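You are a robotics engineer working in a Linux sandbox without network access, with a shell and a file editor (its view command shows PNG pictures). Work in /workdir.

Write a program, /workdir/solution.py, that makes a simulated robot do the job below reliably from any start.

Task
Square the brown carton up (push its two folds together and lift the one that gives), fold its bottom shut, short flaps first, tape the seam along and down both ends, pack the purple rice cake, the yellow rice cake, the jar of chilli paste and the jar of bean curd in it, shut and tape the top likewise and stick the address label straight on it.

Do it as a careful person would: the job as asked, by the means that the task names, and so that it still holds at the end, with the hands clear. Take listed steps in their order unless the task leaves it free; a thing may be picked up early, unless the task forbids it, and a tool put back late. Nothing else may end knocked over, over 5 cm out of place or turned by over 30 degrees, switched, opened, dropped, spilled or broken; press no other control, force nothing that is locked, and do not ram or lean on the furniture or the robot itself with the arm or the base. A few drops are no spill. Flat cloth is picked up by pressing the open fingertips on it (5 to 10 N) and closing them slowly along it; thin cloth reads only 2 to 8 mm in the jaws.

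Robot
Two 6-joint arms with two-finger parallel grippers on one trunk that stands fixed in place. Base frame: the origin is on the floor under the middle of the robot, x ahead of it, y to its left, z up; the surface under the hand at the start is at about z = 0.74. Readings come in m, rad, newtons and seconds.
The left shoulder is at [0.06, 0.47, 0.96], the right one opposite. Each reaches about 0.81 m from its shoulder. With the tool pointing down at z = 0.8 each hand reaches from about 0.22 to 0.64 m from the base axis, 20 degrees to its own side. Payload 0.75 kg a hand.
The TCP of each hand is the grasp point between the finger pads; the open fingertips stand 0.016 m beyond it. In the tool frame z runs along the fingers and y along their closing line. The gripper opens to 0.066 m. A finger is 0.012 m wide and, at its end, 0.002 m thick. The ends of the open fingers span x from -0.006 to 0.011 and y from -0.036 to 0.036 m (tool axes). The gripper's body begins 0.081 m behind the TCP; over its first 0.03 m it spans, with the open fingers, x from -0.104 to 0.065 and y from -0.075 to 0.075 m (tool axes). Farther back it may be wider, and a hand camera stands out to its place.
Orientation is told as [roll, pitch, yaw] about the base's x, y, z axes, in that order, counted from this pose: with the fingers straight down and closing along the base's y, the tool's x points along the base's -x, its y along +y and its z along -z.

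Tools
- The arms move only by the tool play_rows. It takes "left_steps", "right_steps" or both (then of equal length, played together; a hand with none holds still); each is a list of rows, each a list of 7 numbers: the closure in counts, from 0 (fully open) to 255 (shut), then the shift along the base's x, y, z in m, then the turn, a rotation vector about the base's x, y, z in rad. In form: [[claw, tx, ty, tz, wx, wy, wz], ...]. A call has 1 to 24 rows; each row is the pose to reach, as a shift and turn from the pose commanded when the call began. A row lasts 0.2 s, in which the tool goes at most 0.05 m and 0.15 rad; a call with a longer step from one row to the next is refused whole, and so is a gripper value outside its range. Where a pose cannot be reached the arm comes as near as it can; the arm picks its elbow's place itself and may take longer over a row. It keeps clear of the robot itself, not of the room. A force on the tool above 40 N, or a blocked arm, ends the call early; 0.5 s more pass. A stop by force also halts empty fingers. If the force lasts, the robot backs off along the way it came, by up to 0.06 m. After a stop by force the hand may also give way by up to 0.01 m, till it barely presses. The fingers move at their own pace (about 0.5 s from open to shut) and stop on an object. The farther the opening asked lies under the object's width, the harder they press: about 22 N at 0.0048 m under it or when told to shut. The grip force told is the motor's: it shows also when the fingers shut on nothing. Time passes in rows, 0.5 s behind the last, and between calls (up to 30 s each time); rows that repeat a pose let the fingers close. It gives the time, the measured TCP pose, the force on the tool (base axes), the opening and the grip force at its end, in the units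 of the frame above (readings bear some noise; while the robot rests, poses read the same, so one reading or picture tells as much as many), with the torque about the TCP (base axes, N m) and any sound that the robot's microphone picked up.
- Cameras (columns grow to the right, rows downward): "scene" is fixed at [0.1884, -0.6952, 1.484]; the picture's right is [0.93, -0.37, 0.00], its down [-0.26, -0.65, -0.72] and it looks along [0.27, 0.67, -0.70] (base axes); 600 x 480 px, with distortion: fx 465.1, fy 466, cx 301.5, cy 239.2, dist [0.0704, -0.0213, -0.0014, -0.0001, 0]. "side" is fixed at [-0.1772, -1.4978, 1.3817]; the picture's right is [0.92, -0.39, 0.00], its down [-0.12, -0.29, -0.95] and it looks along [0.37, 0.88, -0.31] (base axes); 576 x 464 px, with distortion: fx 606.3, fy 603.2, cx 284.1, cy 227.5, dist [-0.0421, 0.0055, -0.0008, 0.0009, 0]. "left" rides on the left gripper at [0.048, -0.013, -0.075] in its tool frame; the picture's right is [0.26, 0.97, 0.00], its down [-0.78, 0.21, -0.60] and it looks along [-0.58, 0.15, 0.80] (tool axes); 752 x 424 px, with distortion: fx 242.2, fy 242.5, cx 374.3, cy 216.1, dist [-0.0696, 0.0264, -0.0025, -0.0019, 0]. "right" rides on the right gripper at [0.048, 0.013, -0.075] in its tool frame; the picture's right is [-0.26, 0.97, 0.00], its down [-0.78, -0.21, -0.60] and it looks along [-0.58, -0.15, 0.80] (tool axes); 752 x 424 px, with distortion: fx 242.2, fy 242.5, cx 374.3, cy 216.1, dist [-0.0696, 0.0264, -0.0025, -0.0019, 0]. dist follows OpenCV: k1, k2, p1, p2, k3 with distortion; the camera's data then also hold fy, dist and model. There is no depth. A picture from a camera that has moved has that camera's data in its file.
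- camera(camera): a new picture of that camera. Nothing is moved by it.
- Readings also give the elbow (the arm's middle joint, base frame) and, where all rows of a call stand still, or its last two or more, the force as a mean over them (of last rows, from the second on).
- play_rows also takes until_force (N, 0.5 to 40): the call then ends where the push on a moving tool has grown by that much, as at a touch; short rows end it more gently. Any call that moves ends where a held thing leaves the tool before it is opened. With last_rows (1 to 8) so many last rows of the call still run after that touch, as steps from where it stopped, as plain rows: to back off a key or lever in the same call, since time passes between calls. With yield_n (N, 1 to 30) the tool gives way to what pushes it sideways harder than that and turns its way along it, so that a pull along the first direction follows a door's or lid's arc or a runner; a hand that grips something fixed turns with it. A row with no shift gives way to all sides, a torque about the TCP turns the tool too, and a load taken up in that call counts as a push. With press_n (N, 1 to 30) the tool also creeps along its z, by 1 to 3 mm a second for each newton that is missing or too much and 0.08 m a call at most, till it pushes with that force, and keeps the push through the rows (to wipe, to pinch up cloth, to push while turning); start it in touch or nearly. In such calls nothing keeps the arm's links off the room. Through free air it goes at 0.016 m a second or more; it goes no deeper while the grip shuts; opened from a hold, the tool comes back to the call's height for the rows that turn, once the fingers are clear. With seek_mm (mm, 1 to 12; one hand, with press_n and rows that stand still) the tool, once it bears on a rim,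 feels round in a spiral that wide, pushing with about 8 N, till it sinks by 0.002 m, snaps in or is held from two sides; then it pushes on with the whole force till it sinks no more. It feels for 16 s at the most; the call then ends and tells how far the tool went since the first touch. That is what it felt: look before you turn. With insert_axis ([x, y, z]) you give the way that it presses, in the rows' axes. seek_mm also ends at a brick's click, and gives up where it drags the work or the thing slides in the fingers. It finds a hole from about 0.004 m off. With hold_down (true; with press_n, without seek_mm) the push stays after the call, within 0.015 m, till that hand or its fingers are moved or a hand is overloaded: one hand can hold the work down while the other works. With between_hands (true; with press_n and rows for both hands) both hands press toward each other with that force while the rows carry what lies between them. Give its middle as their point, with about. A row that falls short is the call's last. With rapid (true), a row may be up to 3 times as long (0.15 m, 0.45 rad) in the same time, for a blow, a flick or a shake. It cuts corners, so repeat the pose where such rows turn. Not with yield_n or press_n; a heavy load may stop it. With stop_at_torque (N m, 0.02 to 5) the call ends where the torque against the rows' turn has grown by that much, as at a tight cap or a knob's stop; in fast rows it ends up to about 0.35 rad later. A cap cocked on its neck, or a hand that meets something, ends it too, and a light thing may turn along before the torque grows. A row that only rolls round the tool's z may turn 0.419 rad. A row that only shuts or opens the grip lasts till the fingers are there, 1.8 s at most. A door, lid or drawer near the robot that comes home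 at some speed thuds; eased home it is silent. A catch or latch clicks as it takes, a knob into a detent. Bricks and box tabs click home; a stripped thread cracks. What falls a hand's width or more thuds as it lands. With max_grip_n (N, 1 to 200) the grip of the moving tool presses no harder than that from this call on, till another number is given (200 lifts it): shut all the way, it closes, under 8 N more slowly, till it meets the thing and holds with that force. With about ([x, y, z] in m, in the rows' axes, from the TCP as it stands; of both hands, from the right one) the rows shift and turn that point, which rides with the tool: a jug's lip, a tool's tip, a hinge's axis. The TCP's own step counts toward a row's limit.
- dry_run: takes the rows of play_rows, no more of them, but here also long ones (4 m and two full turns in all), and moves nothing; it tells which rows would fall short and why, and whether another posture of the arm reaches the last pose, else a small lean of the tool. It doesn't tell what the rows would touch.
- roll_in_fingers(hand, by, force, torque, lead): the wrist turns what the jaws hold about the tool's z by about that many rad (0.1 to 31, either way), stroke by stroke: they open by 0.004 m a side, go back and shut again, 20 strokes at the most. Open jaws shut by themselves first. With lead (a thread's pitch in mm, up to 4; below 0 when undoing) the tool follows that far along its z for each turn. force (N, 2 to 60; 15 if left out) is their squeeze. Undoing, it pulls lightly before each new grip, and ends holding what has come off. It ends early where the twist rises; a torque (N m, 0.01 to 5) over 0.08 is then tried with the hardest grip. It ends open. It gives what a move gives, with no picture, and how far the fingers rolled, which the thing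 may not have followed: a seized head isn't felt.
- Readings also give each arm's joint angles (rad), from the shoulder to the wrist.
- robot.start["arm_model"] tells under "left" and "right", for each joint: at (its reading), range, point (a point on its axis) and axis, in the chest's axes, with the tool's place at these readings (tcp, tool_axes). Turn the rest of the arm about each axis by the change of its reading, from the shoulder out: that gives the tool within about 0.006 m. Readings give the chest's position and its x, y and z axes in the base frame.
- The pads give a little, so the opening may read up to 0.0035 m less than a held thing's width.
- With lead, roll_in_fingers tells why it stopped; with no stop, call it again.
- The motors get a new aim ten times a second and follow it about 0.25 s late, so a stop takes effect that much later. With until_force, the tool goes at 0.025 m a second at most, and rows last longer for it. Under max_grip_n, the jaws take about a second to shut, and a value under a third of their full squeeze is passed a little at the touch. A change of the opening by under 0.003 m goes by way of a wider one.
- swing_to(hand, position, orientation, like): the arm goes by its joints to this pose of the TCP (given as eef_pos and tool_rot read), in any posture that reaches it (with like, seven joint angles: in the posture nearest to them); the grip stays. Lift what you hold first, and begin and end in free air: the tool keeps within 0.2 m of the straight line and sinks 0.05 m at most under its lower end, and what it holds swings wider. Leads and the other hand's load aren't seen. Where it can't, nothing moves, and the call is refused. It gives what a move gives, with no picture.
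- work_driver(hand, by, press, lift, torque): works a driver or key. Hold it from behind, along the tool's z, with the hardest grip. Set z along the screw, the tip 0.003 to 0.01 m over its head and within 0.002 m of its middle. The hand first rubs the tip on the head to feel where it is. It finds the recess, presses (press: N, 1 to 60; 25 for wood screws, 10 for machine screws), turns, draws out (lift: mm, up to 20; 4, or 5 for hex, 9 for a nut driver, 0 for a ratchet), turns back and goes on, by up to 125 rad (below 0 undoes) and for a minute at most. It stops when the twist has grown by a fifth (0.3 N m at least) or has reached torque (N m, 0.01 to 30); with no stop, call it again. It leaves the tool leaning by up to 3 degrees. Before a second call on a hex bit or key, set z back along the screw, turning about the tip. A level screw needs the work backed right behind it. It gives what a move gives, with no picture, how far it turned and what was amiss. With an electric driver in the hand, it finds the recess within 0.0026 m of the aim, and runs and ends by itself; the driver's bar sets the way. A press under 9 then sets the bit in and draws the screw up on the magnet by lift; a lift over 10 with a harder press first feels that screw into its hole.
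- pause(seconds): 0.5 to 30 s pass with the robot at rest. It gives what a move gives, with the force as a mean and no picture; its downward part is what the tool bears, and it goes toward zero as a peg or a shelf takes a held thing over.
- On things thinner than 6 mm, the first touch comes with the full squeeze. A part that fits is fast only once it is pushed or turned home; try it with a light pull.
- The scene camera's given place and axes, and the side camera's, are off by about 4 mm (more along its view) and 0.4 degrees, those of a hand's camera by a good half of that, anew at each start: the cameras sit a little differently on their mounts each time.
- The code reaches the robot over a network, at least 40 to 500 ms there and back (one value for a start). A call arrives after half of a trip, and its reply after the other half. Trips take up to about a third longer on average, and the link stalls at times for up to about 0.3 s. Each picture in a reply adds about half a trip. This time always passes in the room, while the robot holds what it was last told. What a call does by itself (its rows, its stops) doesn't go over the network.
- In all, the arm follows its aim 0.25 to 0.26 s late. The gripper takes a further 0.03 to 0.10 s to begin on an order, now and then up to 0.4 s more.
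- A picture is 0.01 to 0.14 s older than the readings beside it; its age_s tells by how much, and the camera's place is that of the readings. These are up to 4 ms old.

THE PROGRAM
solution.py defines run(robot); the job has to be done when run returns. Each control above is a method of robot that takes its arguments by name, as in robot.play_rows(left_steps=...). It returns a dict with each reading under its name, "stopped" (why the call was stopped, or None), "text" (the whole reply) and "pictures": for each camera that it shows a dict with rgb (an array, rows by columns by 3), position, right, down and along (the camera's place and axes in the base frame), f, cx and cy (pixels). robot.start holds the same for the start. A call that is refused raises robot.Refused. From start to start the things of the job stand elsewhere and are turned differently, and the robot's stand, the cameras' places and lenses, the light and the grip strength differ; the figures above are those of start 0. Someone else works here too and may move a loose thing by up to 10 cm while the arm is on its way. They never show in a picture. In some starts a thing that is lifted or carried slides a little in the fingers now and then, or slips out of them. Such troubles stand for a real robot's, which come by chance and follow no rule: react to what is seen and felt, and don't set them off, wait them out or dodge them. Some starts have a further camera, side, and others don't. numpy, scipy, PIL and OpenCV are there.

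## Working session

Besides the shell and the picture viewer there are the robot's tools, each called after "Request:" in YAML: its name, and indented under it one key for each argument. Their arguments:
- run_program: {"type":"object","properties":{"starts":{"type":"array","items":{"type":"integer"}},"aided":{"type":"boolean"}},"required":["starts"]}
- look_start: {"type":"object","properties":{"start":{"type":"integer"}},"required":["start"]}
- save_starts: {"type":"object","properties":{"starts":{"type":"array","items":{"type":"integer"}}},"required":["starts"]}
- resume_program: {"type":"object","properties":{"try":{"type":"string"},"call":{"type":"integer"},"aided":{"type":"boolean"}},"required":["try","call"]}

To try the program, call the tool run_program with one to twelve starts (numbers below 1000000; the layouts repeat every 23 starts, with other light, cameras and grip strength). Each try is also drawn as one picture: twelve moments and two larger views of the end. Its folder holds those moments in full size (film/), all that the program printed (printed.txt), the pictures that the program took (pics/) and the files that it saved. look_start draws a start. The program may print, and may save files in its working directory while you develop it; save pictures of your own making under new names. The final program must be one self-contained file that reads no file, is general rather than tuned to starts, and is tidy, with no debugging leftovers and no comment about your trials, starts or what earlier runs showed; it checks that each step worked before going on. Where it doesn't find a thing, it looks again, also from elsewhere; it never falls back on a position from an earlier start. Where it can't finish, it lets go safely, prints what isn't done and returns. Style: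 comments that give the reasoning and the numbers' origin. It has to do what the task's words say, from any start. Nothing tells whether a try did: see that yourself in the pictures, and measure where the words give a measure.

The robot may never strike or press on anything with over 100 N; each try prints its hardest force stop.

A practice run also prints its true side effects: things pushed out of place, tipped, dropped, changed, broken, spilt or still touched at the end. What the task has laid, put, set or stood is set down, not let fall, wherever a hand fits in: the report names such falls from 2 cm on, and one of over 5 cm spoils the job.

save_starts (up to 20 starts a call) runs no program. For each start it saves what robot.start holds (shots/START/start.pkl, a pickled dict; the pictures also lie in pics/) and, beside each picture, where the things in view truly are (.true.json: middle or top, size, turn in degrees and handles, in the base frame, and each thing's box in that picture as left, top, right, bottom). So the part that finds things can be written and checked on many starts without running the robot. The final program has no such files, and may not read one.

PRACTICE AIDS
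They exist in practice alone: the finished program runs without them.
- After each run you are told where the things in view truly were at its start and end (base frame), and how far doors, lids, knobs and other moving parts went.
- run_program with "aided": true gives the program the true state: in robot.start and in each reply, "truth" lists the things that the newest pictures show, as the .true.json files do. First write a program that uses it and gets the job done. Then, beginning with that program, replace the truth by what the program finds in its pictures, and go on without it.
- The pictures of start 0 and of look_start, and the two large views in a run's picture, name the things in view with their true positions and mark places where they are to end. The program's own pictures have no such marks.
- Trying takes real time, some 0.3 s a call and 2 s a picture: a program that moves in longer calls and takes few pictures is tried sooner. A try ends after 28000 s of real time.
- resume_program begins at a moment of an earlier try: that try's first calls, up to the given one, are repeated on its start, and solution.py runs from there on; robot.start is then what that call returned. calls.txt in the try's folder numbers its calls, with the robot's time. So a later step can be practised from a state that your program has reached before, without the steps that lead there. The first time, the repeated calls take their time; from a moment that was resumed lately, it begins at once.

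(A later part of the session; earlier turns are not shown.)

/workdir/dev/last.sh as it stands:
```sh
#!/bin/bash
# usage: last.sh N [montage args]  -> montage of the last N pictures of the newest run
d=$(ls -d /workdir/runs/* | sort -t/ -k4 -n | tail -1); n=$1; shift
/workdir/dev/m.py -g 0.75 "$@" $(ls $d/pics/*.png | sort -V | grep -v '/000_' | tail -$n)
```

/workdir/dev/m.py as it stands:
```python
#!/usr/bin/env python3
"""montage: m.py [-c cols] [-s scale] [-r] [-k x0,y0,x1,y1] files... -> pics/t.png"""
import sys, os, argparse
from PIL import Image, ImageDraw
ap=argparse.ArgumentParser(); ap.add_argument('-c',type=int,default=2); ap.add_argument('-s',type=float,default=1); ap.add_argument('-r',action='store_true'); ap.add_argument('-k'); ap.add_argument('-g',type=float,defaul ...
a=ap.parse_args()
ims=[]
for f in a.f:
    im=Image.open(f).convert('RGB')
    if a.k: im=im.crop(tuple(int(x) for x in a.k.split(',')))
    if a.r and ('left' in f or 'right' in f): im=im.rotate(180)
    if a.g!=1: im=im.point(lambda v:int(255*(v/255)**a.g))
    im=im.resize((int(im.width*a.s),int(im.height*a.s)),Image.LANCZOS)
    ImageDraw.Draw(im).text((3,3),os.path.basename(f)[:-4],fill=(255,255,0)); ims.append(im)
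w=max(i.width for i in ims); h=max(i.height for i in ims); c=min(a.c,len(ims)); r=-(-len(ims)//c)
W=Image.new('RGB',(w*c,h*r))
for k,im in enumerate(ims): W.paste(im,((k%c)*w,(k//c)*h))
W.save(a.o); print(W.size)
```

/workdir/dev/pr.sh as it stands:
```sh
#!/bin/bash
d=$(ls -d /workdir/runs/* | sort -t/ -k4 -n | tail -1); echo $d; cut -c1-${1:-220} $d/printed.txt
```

Request:
run_program:
  starts: [16]
  aided: true

```text
start 16: the program ran to its end; ended at 83 s after 70 calls; force stops 0; side effects: none; picture: runs/024_start16/film.png
truly, at the start (base frame, m): brown carton middle [0.41, -0.015, 0.742], turned -90.0 degrees; purple rice cake middle [0.335, 0.185, 0.758], turned -87.0 degrees; brown carton inside top [0.36, -0.015, 0.828], turned -90.0 degrees; yellow rice cake middle [0.302, 0.298, 0.758], turned -35.0 degrees; jar of chilli paste middle [0.42, 0.278, 0.769], turned 174.0 degrees; jar of bean curd middle [0.616, 0.156, 0.769], turned 180.0 degrees; address label middle [0.515, 0.285, 0.815], turned -90.0 degrees; brown carton left bottom flap middle [0.315, 0.02, 0.749], turned to 0.0 degrees (shut 90.0, open 0.0); brown carton front bottom flap middle [0.311, -0.015, 0.742], turned to 0.0 degrees (shut 90.0, open 0.0); brown carton left wall middle [0.41, 0.02, 0.749], turned to 2.0 degrees (shut 90.0, open 0.0); brown carton back bottom flap middle [0.311, -0.185, 0.752], turned to 0.0 degrees (shut 90.0, open 0.0); brown carton back wall middle [0.41, -0.185, 0.752], turned to 178.0 degrees (shut 90.0, open 0.0); brown carton left top flap middle [0.505, 0.02, 0.749], turned to 0.0 degrees (shut 90.0, open 0.0); brown carton front top flap middle [0.509, -0.015, 0.742], turned to 0.0 degrees (shut 90.0, open 0.0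); brown carton right bottom flap middle [0.315, -0.22, 0.745], turned to -0.0 degrees (shut 90.0, open 0.0); brown carton right wall middle [0.41, -0.22, 0.745], turned to 2.0 degrees (shut 90.0, open 0.0)
truly, at the end (base frame, m): brown carton middle [0.426, 0.01, 0.742], turned -87.0 degrees; purple rice cake middle [0.335, 0.185, 0.758], turned -87.0 degrees; brown carton inside top [0.377, 0.007, 0.828], turned -87.0 degrees; yellow rice cake middle [0.302, 0.298, 0.758], turned -35.0 degrees; jar of chilli paste middle [0.42, 0.278, 0.769], turned 174.0 degrees; jar of bean curd middle [0.616, 0.156, 0.769], turned 180.0 degrees; address label middle [0.515, 0.285, 0.815], turned -90.0 degrees; brown carton left wall middle [0.424, 0.049, 0.77], turned to 16.8 degrees (shut 90.0, open 0.0); brown carton right wall middle [0.437, -0.192, 0.766], turned to 16.8 degrees (shut 90.0, open 0.0); brown carton right bottom flap middle [0.342, -0.197, 0.766], turned to -0.0 degrees (shut 90.0, open 0.0); brown carton left bottom flap middle [0.329, 0.044, 0.77], turned to 0.1 degrees (shut 90.0, open 0.0); brown carton back wall middle [0.435, -0.153, 0.795], turned to 163.2 degrees (shut 90.0, open 0.0); brown carton back bottom flap middle [0.336, -0.158, 0.795], turned to 0.0 degrees (shut 90.0, open 0.0); brown carton left top flap middle [0.519, 0.054, 0.77], turned to 0.1 degrees (shut 90.0, open 0.0); brown carton front bottom flap middle [0.327, 0.004, 0.742], turned to 0.8 degrees (shut 90.0, open 0.0); red tape gun middle [0.424, -0.427, 0.769], turned 10.0 degrees
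truly, parts that move: brown carton left bottom flap turns from 90 (shut) to 0 (open) degrees: 0 at the start, 0 to 0.1 on the way, 0.1 at the end; brown carton front bottom flap turns from 90 (shut) to 0 (open) degrees: 0 at the start, 0 to 1 on the way, 0.8 at the end; brown carton left wall turns from 90 (shut) to 0 (open) degrees: 2 at the start, 2 to 96.2 on the way, 16.8 at the end; brown carton back bottom flap turns from 90 (shut) to 0 (open) degrees: 0 at the start, 0 to 0 on the way, 0 at the end; brown carton back wall turns from 90 (shut) to 0 (open) degrees: 178 at the start, 83.8 to 178 on the way, 163.2 at the end; brown carton left top flap turns from 90 (shut) to 0 (open) degrees: 0 at the start, 0 to 0.1 on the way, 0.1 at the end; brown carton front top flap turns from 90 (shut) to 0 (open) degrees: 0 at the start, 0 to 0.1 on the way, 0.1 at the end; brown carton right bottom flap turns from 90 (shut) to 0 (open) degrees: -0 at the start, -0 to -0 on the way, -0 at the end
': [0.42, 0.278, 0.769], 'size': [0.052, 0.052, 0.058], 'yaw': 174.0, 'tilt': 0, 'foot_top_z': [0.74, 0.798]}, 'jar of bean curd': {'name': 'jar of bean curd', 'centre': [0.616, 0.156, 0.769], 'size': [0.052, 0.052, 0.058], 'yaw': 180.0, 'tilt': 0, 'foot_top_z': [0.74, 0.798]}, 'address label': {'name': 'address label', 'centre': [0.515, 0.285, 0.815], 'size': [0.076, 0.114, 0.0], 'yaw': -90.0, 'tilt': 0, 'foot_top_z': [0.814, 0.816]}, 'left wall': {'name': 'brown carton left wall', 'centre': [0.424, 0.049, 0.77], 'moves': 'turns', 'axis': [-1.0, -0.06, 0.0], 'pivot': [0.428, -0.033, 0.793], 'now': 16.8, 'shut_open': [90.0, 0.0]}, 'right wall': {'name': 'brown carton right wall', 'centre': [0.437, -0.192, 0.766], 'moves': 'turns', 'axis': [-1.0, -0.06, 0.0], 'pivot': [0.433, -0.11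, 0.743], 'now': 16.8, 'shut_open': [90.0, 0.0]}, 'right bottom flap': {'name': 'brown carton right bottom flap', 'centre': [0.342, -0.197, 0.766], 'handles': [[0.306, -0.173, 0.758]], 'moves': 'turns', 'axis': [-0.05, 0.96, -0.29], 'pivot': [0.386, -0.195, 0.766], 'now': -0.0, 'shut_open': [90.0, 0.0]}, 'left bottom flap': {'name': 'brown carton left bottom flap', 'centre': [0.329, 0.044, 0.77], 'handles': [[0.296, 0.016, 0.778]], 'moves': 'turns', 'axis': [0.05, -0.96, 0.29], 'pivot': [0.372, 0.046, 0.77], 'now': 0.1, 'shut_open': [90.0, 0.0]}, 'back wall': {'name': 'brown carton back wall', 'centre': [0.435, -0.153, 0.795], 'moves': 'turns', 'axis': [-1.0, -0.06, 0.0], 'pivot': [0.442, -0.272, 0.793], 'now': 163.2, 'shut_open': [90.0, 0.0]}, 'back bottom flap': {'name': 'brown carton back bottom flap', 'centre': [0.336, -0.158, 0.795], 'handles': [[0.304, -0.199, 0.795]], 'moves': 'turns', 'axis': [0.06, -1.0, 0.0], 'pivot': [0.38, -0.156, 0.795], 'now': 0.0, 'shut_open': [90.0, 0.0]}, 'left top flap': {'name': 'brown carton left top flap', 'centre': [0.519, 0.054, 0.77], 'handles': [[0.553, 0.056, 0.77]], 'moves': 'turns', 'axis': [-0.05, 0.96, -0.29], 'pivot': [0.476, 0.052, 0.77], 'now': 0.1, 'shut_open': [90.0, 0.0]}, 'front bottom flap': {'name': 'brown carton front bottom flap', 'centre': [0.327, 0.004, 0.742], 'handles': [[0.291, 0.041, 0.743]], 'moves': 'turns', 'axis': [-0.06, 1.0, 0.0], 'pivot': [0.371, 0.007, 0.742], 'now': 0.8, 'shut_open': [90.0, 0.0]}, 'red tape gun': {'name': 'red tape gun', 'centre': [0.424, -0.427, 0.769], 'size': [0.307, 0.125, 0.058], 'yaw': 10.0, 'tilt': 0, 'foot_top_z': [0.74, 0.798], 'handles': [[0.335, -0.46, 0.769]]}}
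MARK upside t=82.9
```

```bash
cd /workdir; dev/pr.sh 170 | sed -n 12,42p; dev/last.sh 8 -c 4 -s 0.6
```

```text
19 t=25.3 l p[0.42  0.101 0.741] e[ 0 -1  0] F[ 2 18  4] w30.0 | r p[ 0.412 -0.295  0.795] e[0 0 0] F[ -2 -20  -1] w29.8
-0.0014983463679141829
28 t=26.7 l p[0.422 0.115 0.739] e[ 1  2 -1] F[ 0  7 -1] w30.0 | r p[ 0.416 -0.289  0.821] e[  3 -10  -2] F[-1 -8 -1] w29.9
40 t=28.1 l p[0.425 0.119 0.739] e[ 5  6 -1] F[-2  9  4] w30.0 | r p[ 0.416 -0.278  0.85 ] e[  4 -19  -3] F[  0 -14   1] w30.2
48 t=29.5 l p[0.438 0.099 0.739] e[18 26 -1] F[-6 19 10] w29.5 | r p[ 0.414 -0.293  0.868] e[  1 -10  -2] F[ 2 -6  0] w30.1
56 t=30.9 l p[0.45  0.069 0.738] e[30 37 -1] F[-8 27 14] w29.4 | r p[ 0.415 -0.318  0.883] e[  3 -14  -2] F[  3 -10   2] w30.0
66 t=31.9 l p[0.455 0.05  0.738] e[35 39 -2] F[-1 26 12] w30.2 | r p[ 0.422 -0.33   0.9  ] e[  9 -32   1] F[ -3 -22   7] w30.1
76 t=33.1 l p[0.415 0.008 0.738] e[-6 -1 -2] F[0 2 0] w30.1 | r p[ 0.41  -0.271  0.906] e[-2 -1 -3] F[-3 -4  2] w30.1
88 t=34.5 l p[0.415 0.006 0.738] e[-5 -3 -2] F[2 1 1] w30.1 | r p[ 0.41  -0.236  0.909] e[-2 -1 -5] F[-3 -2  0] w30.0
 btf=0 bw=86 ftf=0 lbf=-0 ltf=-0 lw=94 rbf=-0 rtf=-0 rw=94 [([0.407, -0.121, 0.748], -89.0, 2)]
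132 t=41.2 l p[0.417 0.204 0.906] e[-3  5 -3] F[ 2  0 -1] w30.1 | r p[ 0.415 -0.123  0.866] e[ 3 -5 -4] F[-2 -2  1] w30.0
limit t=49.3 l p[0.418 0.205 0.907] e[-3  5 -2] F[ 2  0 -1] w30.1 | r p[ 0.412 -0.122  0.835] e[-1 -3 -5] F[1 0 3] w30.0
over bbf=0 btf=0 bw=151 fbf=1 lbf=0 lw=29 rbf=-0 rtf=-0 rw=29 [([0.424, -0.003, 0.742], -86.0, 0)]
pivot [ 0.412 -0.242  0.715]
89 t=52.8 l p[0.418 0.205 0.908] e[-3  5 -2] F[ 1 -1 -1] w30.1 | r p[ 0.407 -0.245  0.881] e[-4 -1 -4] F[2 2 0] w30.0
released bbf=0 btf=0 bw=152 lw=28 rbf=-0 rtf=-0 rw=28 [([0.424, -0.003, 0.742], -86.0, 0), ([0.424, -0.427, 0.769], 10.0, 0)]
[ 0.412 -0.122  0.74 ]
MARK squared t=53.8
near t=70.5 l p[0.416 0.127 0.829] e[ 1 -1  1] F[ 2 -1 -1] w65.9 | r p[ 0.433 -0.133  0.828] e[0 1 0] F[ 0 -1 -1] w65.9
clamped t=72.0 l p[0.41  0.11  0.833] e[ -6 -11   4] F[-2  1  3] w65.9 | r p[ 0.421 -0.11   0.831] e[-11  17   2] F[-2 -1  2] w65.9
out -0.013802356570987672
mid t=75.4 l p[0.4   0.047 0.923] e[ -9 -12   6] F[-3  2  0] w65.9 | r p[ 0.408 -0.142  0.921] e[-10  18   4] F[-3 -1  1] w65.9
 bbf=0 btf=0 bw=163 lbf=0 ltf=0 lw=17 rbf=-0 rtf=-0 rw=17 [([0.426, 0.01, 0.742], -87.0, 0)]
turned t=79.1 l p[ 0.39  -0.011  0.906] e[-10 -10   7] F[-4  3  1] w65.9 | r p[ 0.396 -0.202  0.903] e[-4 17  3] F[-2  0  0] w65.9
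 bbf=0 btf=0 bw=163 fbf=1 lbf=0 lw=17 rbf=-0 rtf=-0 rw=17 [([0.426, 0.01, 0.742], -87.0, 0)]
down t=80.7 l p[ 0.39  -0.011  0.888] e[-10 -10   6] F[ 1 -1  0] w65.9 | r p[ 0.396 -0.203  0.885] e[-4 17  4] F[0 0 1] w65.9
 bbf=0 bw=163 fbf=1 lbf=0 ltf=0 lw=17 rbf=-0 rw=17 [([0.426, 0.01, 0.742], -87.0, 0), ([0.424, -0.427, 0.769], 10.0, 0)]
{'brown carton': {'name': 'brown carton', 'centre': [0.426, 0.01, 0.742], 'size': [0.24, 0.111, 0.004], 'yaw': -87.0, 'tilt': 0, 'foot_top_z': [0.74, 0.743]}, 'purple ric
MARK upside t=82.9
(1440, 576)
```

View /workdir/pics/t.png

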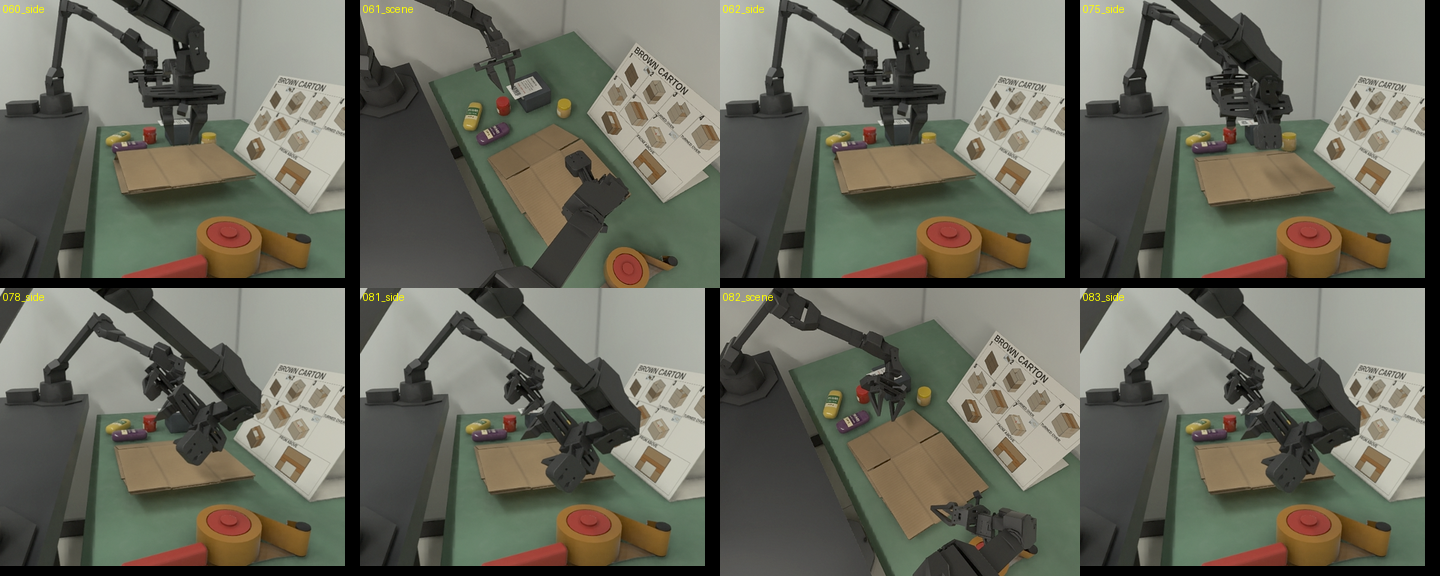

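```bash
cd /workdir; head -12 runs/024_start16/printed.txt | cut -c1-170
```

```text
table t=10.2 l p[0.408 0.118 0.741] e[-2  1  0] F[0 0 4] w29.7 | r p[ 0.408 -0.316  0.745] e[-2  1  0] F[1 1 1] w30.0
raised t=13.3 l p[0.407 0.118 0.742] e[-3  1  0] F[1 0 2] w29.7 | r p[ 0.41  -0.318  0.751] e[ 0 -1  0] F[ 1 -1  0] w30.0
closed t=21.2 l p[0.42  0.103 0.741] e[10 13  0] F[-2  8  6] w30.0 | r p[ 0.412 -0.299  0.75 ] e[ 2 -9 -1] F[-3 -6  1] w30.0
span 0.4013185839878655 0.004950422717225456
7 t=22.2 l p[0.42  0.102 0.741] e[ 0 -1  0] F[1 6 6] w30.0 | r p[ 0.411 -0.299  0.749] e[-1  0 -1] F[ 0 -7  0] w30.0
-0.0002600353358093166
9 t=23.4 l p[0.42  0.102 0.741] e[ 0 -1  0] F[1 7 5] w30.1 | r p[ 0.411 -0.298  0.769] e[-1  0 -1] F[-1 -9 -2] w30.0
-0.0010727261040130998
14 t=24.3 l p[0.42  0.101 0.741] e[ 0 -1  0] F[ 0 13  4] w29.9 | r p[ 0.412 -0.296  0.786] e[0 0 1] F[ -1 -14  -1] w29.8
-0.0010963874460068745
19 t=25.3 l p[0.42  0.101 0.741] e[ 0 -1  0] F[ 2 18  4] w30.0 | r p[ 0.412 -0.295  0.795] e[0 0 0] F[ -2 -20  -1] w29.8
-0.0014983463679141829
```

```bash
cd /workdir; ls -la . src dev; wc -l src/*.py dev/*.py
```

```text
.:
total 44
drwxr-xr-x  8 agent agent 4096 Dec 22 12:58 .
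drwxr-xr-x 22 root  root  4096 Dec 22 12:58 ..
drwxr-xr-x  3 agent agent 4096 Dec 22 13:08 dev
drwxr-xr-x  2 agent agent 4096 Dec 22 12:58 pics
drwxr-xr-x 25 agent agent 4096 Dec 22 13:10 runs
drwxr-xr-x 28 agent agent 4096 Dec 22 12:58 shots
-rw-r--r--  1 agent agent  518 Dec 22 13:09 solution.py
drwxr-xr-x  3 agent agent 4096 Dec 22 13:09 src
drwxr-xr-x  3 agent agent 4096 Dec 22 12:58 start0
-rw-r--r--  1 agent agent  676 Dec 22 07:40 summ.py

dev:
total 68
drwxr-xr-x 3 agent agent 4096 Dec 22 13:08 .
drwxr-xr-x 8 agent agent 4096 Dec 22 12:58 ..
drwxr-xr-x 2 agent agent 4096 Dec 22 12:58 __pycache__
-rw-r--r-- 1 agent agent 1121 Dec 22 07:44 cam.py
-rw-r--r-- 1 agent agent 2130 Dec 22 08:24 dbg.py
-rw-r--r-- 1 agent agent 1372 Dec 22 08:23 fitarm.py
-rw-r--r-- 1 agent agent  957 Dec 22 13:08 flipik.py
-rw-r--r-- 1 agent agent 2332 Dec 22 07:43 kin.py
-rwxr-xr-x 1 agent agent  257 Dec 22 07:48 last.sh
-rw-r--r-- 1 agent agent 7532 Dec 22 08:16 lib.py
-rwxr-xr-x 1 agent agent 1114 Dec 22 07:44 m.py
-rwxr-xr-x 1 agent agent  110 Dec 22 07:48 pr.sh
-rwxr-xr-x 1 agent agent  467 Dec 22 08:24 res.sh
-rw-r--r-- 1 agent agent   20 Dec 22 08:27 resume.txt
-rw-r--r-- 1 agent agent 2387 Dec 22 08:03 steps.py
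-rw-r--r-- 1 agent agent  692 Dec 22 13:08 truth.py

src:
total 36
drwxr-xr-x 3 agent agent  4096 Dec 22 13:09 .
drwxr-xr-x 8 agent agent  4096 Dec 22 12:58 ..
drwxr-xr-x 2 agent agent  4096 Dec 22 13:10 __pycache__
-rw-r--r-- 1 agent agent 13520 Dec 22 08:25 core.py
-rw-r--r-- 1 agent agent  1822 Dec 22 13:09 flip.py
-rw-r--r-- 1 agent agent  3252 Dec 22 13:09 square.py
  308 src/core.py
   30 src/flip.py
   61 src/square.py
   21 dev/cam.py
   36 dev/dbg.py
   25 dev/fitarm.py
   16 dev/flipik.py
   53 dev/kin.py
  131 dev/lib.py
   18 dev/m.py
   37 dev/steps.py
   15 dev/truth.py
  751 total
```

```bash
cd /workdir; cat src/core.py
```

```text
import cv2
import numpy as np
from scipy.optimize import least_squares
from scipy.spatial.transform import Rotation

# ---------------------------------------------------------------- geometry

X, Y, Z = np.eye(3)
DOWN = np.diag([-1.0, 1.0, -1.0])       # the tool's axes at roll = pitch = yaw = 0


def vec(*values):
    return np.array(values, float)


def unit(v):
    return np.asarray(v, float) / np.linalg.norm(v)


def cos_sin(degrees):
    return np.cos(np.radians(degrees)), np.sin(np.radians(degrees))


def rot(v):
    return Rotation.from_rotvec(v).as_matrix()


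def turn(axis, degrees):
    return rot(unit(axis) * np.radians(degrees))


def rotvec(R):
    return Rotation.from_matrix(R).as_rotvec()


def slerp(R0, R1, t):
    return rot(rotvec(R1 @ R0.T) * t) @ R0


def heading(v):
    return np.degrees(np.arctan2(v[1], v[0]))


def wrap(degrees, period=360):
    return (degrees + period / 2) % period - period / 2


def frame(z, x):
    """Tool axes with the fingers along z and the tool's x as near to x as may be."""
    z = unit(z)
    x = unit(x - z * (x @ z))
    return np.column_stack([x, np.cross(z, x), z])


def lean(toward, degrees):
    """The direction that is tilted from straight down toward a level direction."""
    c, s = cos_sin(degrees)
    return toward * s - Z * c


class Failed(Exception):
    """A step did not work and its retries are used up."""


# ---------------------------------------------------------------- the arms

# Link lengths and joint ranges as robot.start["arm_model"] gives them, without its idle third joint.
UPPER_ARM, FOREARM, HAND = vec(0.05955, 0, 0.3), 0.3, 0.1998
JOINT_LOW = vec(-3.054, -1.815, 0.035, -3.054, -1.833, -3.054)
JOINT_HIGH = vec(3.054, 1.222, 3.107, 3.054, 2.199, 3.054)
# Each joint is a spring (N m/rad) with a dead band from friction (rad), and sags under the weight
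# (N) of the hand, the forearm and the upper arm: fitted to the joint readings under known loads.
STIFFNESS = vec(78, 265, 227, 55, 95, 20)
DEAD_BAND = vec(0.0038, 0.0105, 0.0095, 0.0035, 0.0033, 0.005)
LINK_WEIGHTS = vec(2.2, 8.0, 13.0)
FINGERTIP = vec(0, 0, 0.016)            # tool frame
FULL_OPENING = 0.066


class Way:
    """Where a hand is to be: the tool point `point` at `at`, pushing with the force `push`."""

    def __init__(self, at, R, point=(0, 0, 0), push=(0, 0, 0), gap=None):
        self.R, self.point, self.push, self.gap = R, vec(*point), vec(*push), gap
        self.p = at - R @ self.point

    @property
    def at(self):
        return self.p + self.R @ self.point

    def moved(self, by=0, push=None, gap=None):
        return Way(self.at + by, self.R, self.point, self.push if push is None else push, gap)

    def toward(self, other, t):
        """The way point at the fraction t; the tool turns about the other's tool point."""
        start = self.p + self.R @ other.point
        return Way(start + (other.at - start) * t, slerp(self.R, other.R, t), other.point,
                   self.push + (other.push - self.push) * t, other.gap)


class Arm:
    """One arm's readings, its kinematics and what it must be told to stand at a way point."""

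    def __init__(self, name, start):
        self.name = name
        self.side = 1.0 if name == "left" else -1.0
        self.shoulder = vec(0.06, 0.47 * self.side, 0.96)
        self.load = (0.0, np.zeros(3))          # weight of what is held, and its tool point
        self.bias = np.zeros(6)                 # what the spring model misses, learnt on the way
        self.read(start)
        self.gap = FULL_OPENING
        self.rebase()
        # At rest the arm already hangs below its command by the sag.
        self.command = self.fk(self.q + self.sag(self.q, self.goal))[:2]
        self.slack = np.zeros(6)

    def read(self, reply):
        self.p = vec(*reply[self.name + "_eef_pos"])
        self.R = Rotation.from_euler("xyz", reply[self.name + "_tool_rot"]).as_matrix() @ DOWN
        self.force = vec(*reply[self.name + "_wrist_force"])
        self.torque = vec(*reply[self.name + "_wrist_torque"])
        self.width = reply[self.name + "_grip_width"]
        joints = np.delete(reply[self.name + "_joint angles"], 2)
        self.q = self.nearest(self.p, self.R, joints, margin=-0.1)
        if self.q is None or np.abs(self.q - joints).max() > 0.05:
            self.q = joints

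    def rebase(self):
        """After a force stop the measured pose is the commanded one."""
        self.command = (self.p, self.R)
        self.goal, self.q_goal = Way(self.p, self.R), self.q
        self.slack = np.clip(-self.sag(self.q, self.goal), -DEAD_BAND, DEAD_BAND)

    def point(self, local):
        return self.p + self.R @ local

    def here(self, point=(0, 0, 0), push=(0, 0, 0)):
        return Way(self.point(vec(*point)), self.R, point, push)

    def fk(self, q):
        """TCP, tool axes, the joints' places and the joints' axes."""
        s = -self.side
        R0 = rot(Z * s * q[0])
        R1 = R0 @ rot(Y * q[1])
        R2 = R1 @ rot(Y * q[2])
        R3 = R2 @ rot(Z * s * q[3])
        R = R3 @ rot(Y * q[4]) @ rot(Z * s * q[5])
        elbow = self.shoulder + R1 @ UPPER_ARM
        wrist = elbow + R2[:, 2] * FOREARM
        places = np.array([self.shoulder, self.shoulder, elbow, wrist, wrist, wrist])
        axes = np.array([Z * s, R0[:, 1], R0[:, 1], R2[:, 2] * s, R3[:, 1], R[:, 2] * s])
        return wrist + R[:, 2] * HAND, R, places, axes

    def ik(self, p, R, margin=0.0):
        """The postures (elbow up, wrist bent either way) that reach the pose."""
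        s = -self.side
        w = p - R[:, 2] * HAND - self.shoulder
        upper, offset = np.linalg.norm(UPPER_ARM), np.arctan2(UPPER_ARM[0], UPPER_ARM[2])
        c = (w @ w - upper ** 2 - FOREARM ** 2) / (2 * upper * FOREARM)
        if abs(c) > 1:
            return []
        bend, swing = np.arccos(c), np.arctan2(w[1], w[0])
        q1 = np.arctan2(np.hypot(w[0], w[1]), w[2]) - offset - np.arctan2(
            FOREARM * np.sin(bend), upper + FOREARM * c)
        M = (rot(Z * swing) @ rot(Y * (q1 + bend + offset))).T @ R
        postures = [vec(s * swing, q1, bend + offset, s * np.arctan2(k * M[1, 2], k * M[0, 2]),
                        k * np.arccos(np.clip(M[2, 2], -1, 1)), s * np.arctan2(k * M[2, 1], -k * M[2, 0]))
                    for k in (1, -1)]
        return [q for q in postures if np.all(q > JOINT_LOW + margin) and np.all(q < JOINT_HIGH - margin)]

    def nearest(self, p, R, like, margin=0.0):
        return min(self.ik(p, R, margin), key=lambda q: np.abs(q - like).sum(), default=None)

    def sag(self, q, way):
        """How far the joints give under the arm's weight, the load and the push."""
        p, R, places, axes = self.fk(q)

        def torques(force, at):
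            return np.einsum("ij,ij->i", np.cross(axes, at - places), force[None])

        hand, fore, upper = LINK_WEIGHTS
        moment = torques(Z * hand, p) + torques(way.push, p + R @ way.point)
        moment += torques(Z * self.load[0], p + R @ self.load[1])
        moment[:3] += torques(Z * (fore - hand), places[3])[:3]
        moment[:2] += torques(Z * (upper - fore), places[2])[:2]
        return moment / STIFFNESS

    def plan(self, ways):
        """For each way point its posture, the friction's state and the pose to command."""
        q, slack, plan = self.q_goal, self.slack, []
        for way in ways:
            new = self.nearest(way.p, way.R, q)
            # Near a straight wrist joints 4 and 6 may swing against each other; elsewhere a jump
            # means that a joint has run out of its range.
            if new is None or np.abs(new - q).max() > (0.7 if abs(q[4]) > 0.3 else 2.0):
                raise Failed("the %s hand cannot reach %s" % (self.name, np.round(way.p, 3)))
            slack = np.clip(slack + 4 * (new - q), -DEAD_BAND, DEAD_BAND)
            q = new
            plan.append((way, q, slack, self.fk(q + slack + self.bias + self.sag(q, way))[:2]))
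        return plan


class Robot:
    """Moves both arms through way points, with the joints' give and friction allowed for."""

    def __init__(self, robot):
        self.robot = robot
        self.left, self.right = Arm("left", robot.start), Arm("right", robot.start)
        self.arms = (self.left, self.right)

    def read(self, reply):
        for arm in self.arms:
            arm.read(reply)

    def move(self, paths, step=0.03, swing=0.1, hold=0, **options):
        """Play {arm: way point or list of them}, at most `step` m and `swing` rad a row.

        Returns False where the robot stopped the move."""
        paths = {arm: [path] if isinstance(path, Way) else path for arm, path in paths.items()}
        ways = {arm: [arm.goal] for arm in paths}
        for targets in zip(*paths.values()):
            pairs = [(ways[arm][-1], target) for arm, target in zip(paths, targets)]
            count = int(np.ceil(max(max(np.linalg.norm(b.p - a.p) / step, np.linalg.norm(rotvec(b.R @ a.R.T)) / swing,
                                        np.linalg.norm(b.push - a.push) / 5, 1) for a, b in pairs)))
            for arm, (a, b) in zip(paths, pairs):
                ways[arm] += [a.toward(b, k / count) for k in range(1, count + 1)]
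        plans = {arm: arm.plan(ways[arm][1:] + ways[arm][-1:] * hold) for arm in paths}
        rows = self.split_long_rows(plans)
        calls = -(-len(rows) // 24)
        for part in np.array_split(np.arange(len(rows)), calls):
            steps = {arm.name + "_steps": [] for arm in paths}
            for k in part:
                for arm, (way, _, _, (p, R)) in zip(paths, rows[k]):
                    arm.gap = arm.gap if way.gap is None else way.gap
                    steps[arm.name + "_steps"].append([float(value) for value in (
                        255 * (1 - arm.gap / FULL_OPENING), *(p - arm.command[0]), *rotvec(R @ arm.command[1].T))])
            reply = self.robot.play_rows(**steps, **options)
            self.read(reply)
            for arm, row in zip(paths, rows[part[-1]]):
                arm.goal, arm.q_goal, arm.slack, arm.command = row
            if reply["stopped"] or "as far as the arm can" in reply["text"]:
                for arm in self.arms if reply["stopped"] else paths:
                    arm.rebase()
                self.report(reply)
                return False
        return True

    def report(self, reply):
        pass

    @staticmethod
    def split_long_rows(plans):
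        """Rows for all arms, with further ones put in where the commands lie too far apart."""
        rows, before = [], [arm.command for arm in plans]
        for row in zip(*plans.values()):
            count = int(np.ceil(max(max(np.linalg.norm(p - p0) / 0.048, np.linalg.norm(rotvec(R @ R0.T)) / 0.145, 1)
                                    for (p0, R0), (_, _, _, (p, R)) in zip(before, row))))
            for t in np.arange(1, count + 1) / count:
                rows.append([(*state, (p0 + (p - p0) * t, slerp(R0, R, t)))
                             for (p0, R0), (*state, (p, R)) in zip(before, row)])
            before = [entry[3] for entry in row]
        return rows

    def go(self, paths, within=None, **options):
        """A move through free air; with `within` (m) it is corrected until it is that near."""
        if not self.move(paths, **options):
            raise Failed("a hand met something on its way")
        for _ in range(3 if within else 0):
            off = [arm for arm in paths if np.linalg.norm(arm.point(arm.goal.point) - arm.goal.at) > within]
            if not off:
                break
            for arm in off:
                error = arm.q_goal - arm.q
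                if abs(arm.q[4]) < 0.3:
                    error[[3, 5]] = 0
                # A joint that stopped short needs a longer lead; one that overshot leads the other way.
                short = error * arm.slack > 0
                arm.bias = np.clip(arm.bias + error * np.where(short, 1.0, 0.5), -0.02, 0.02)
                arm.q_goal = arm.q_goal - error
            self.move({arm: arm.goal for arm in off})

    def grip(self, arm, gap, **options):
        self.move({arm: arm.goal.moved(gap=gap)}, hold=2, **options)

    def go_by_joints(self, arm, way, posture=None):
        """A wide move through free air with all joints turning evenly, clear of their stops."""
        end = arm.nearest(way.p, way.R, arm.q if posture is None else posture)
        if end is None:
            raise Failed("the %s hand cannot reach %s" % (arm.name, np.round(way.p, 3)))
        count = int(np.abs(end - arm.q_goal).max() / 0.15) + 1
        between = [Way(*arm.fk(arm.q_goal + (end - arm.q_goal) * k / count)[:2], gap=way.gap) for k in range(1, count)]
        self.go({arm: between + [way]}, step=0.04, swing=0.13)

    def touch(self, directions, reach, stride=0.003, lag=0.004):
        """Feel forward, {arm: direction}, until each hand stays `lag` behind its way point.

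        The hands end resting where they touched. Returns the arms that felt nothing."""
        free = dict(directions)
        for _ in range(int(reach / stride)):
            self.move({arm: arm.goal.moved(d * stride) for arm, d in free.items()})
            for arm, d in list(free.items()):
                behind = (arm.goal.at - arm.point(arm.goal.point)) @ d
                if behind > lag:
                    self.move({arm: arm.goal.moved(-d * behind, push=arm.goal.push + d)})
                    del free[arm]
            if not free:
                break
        return list(free)
```

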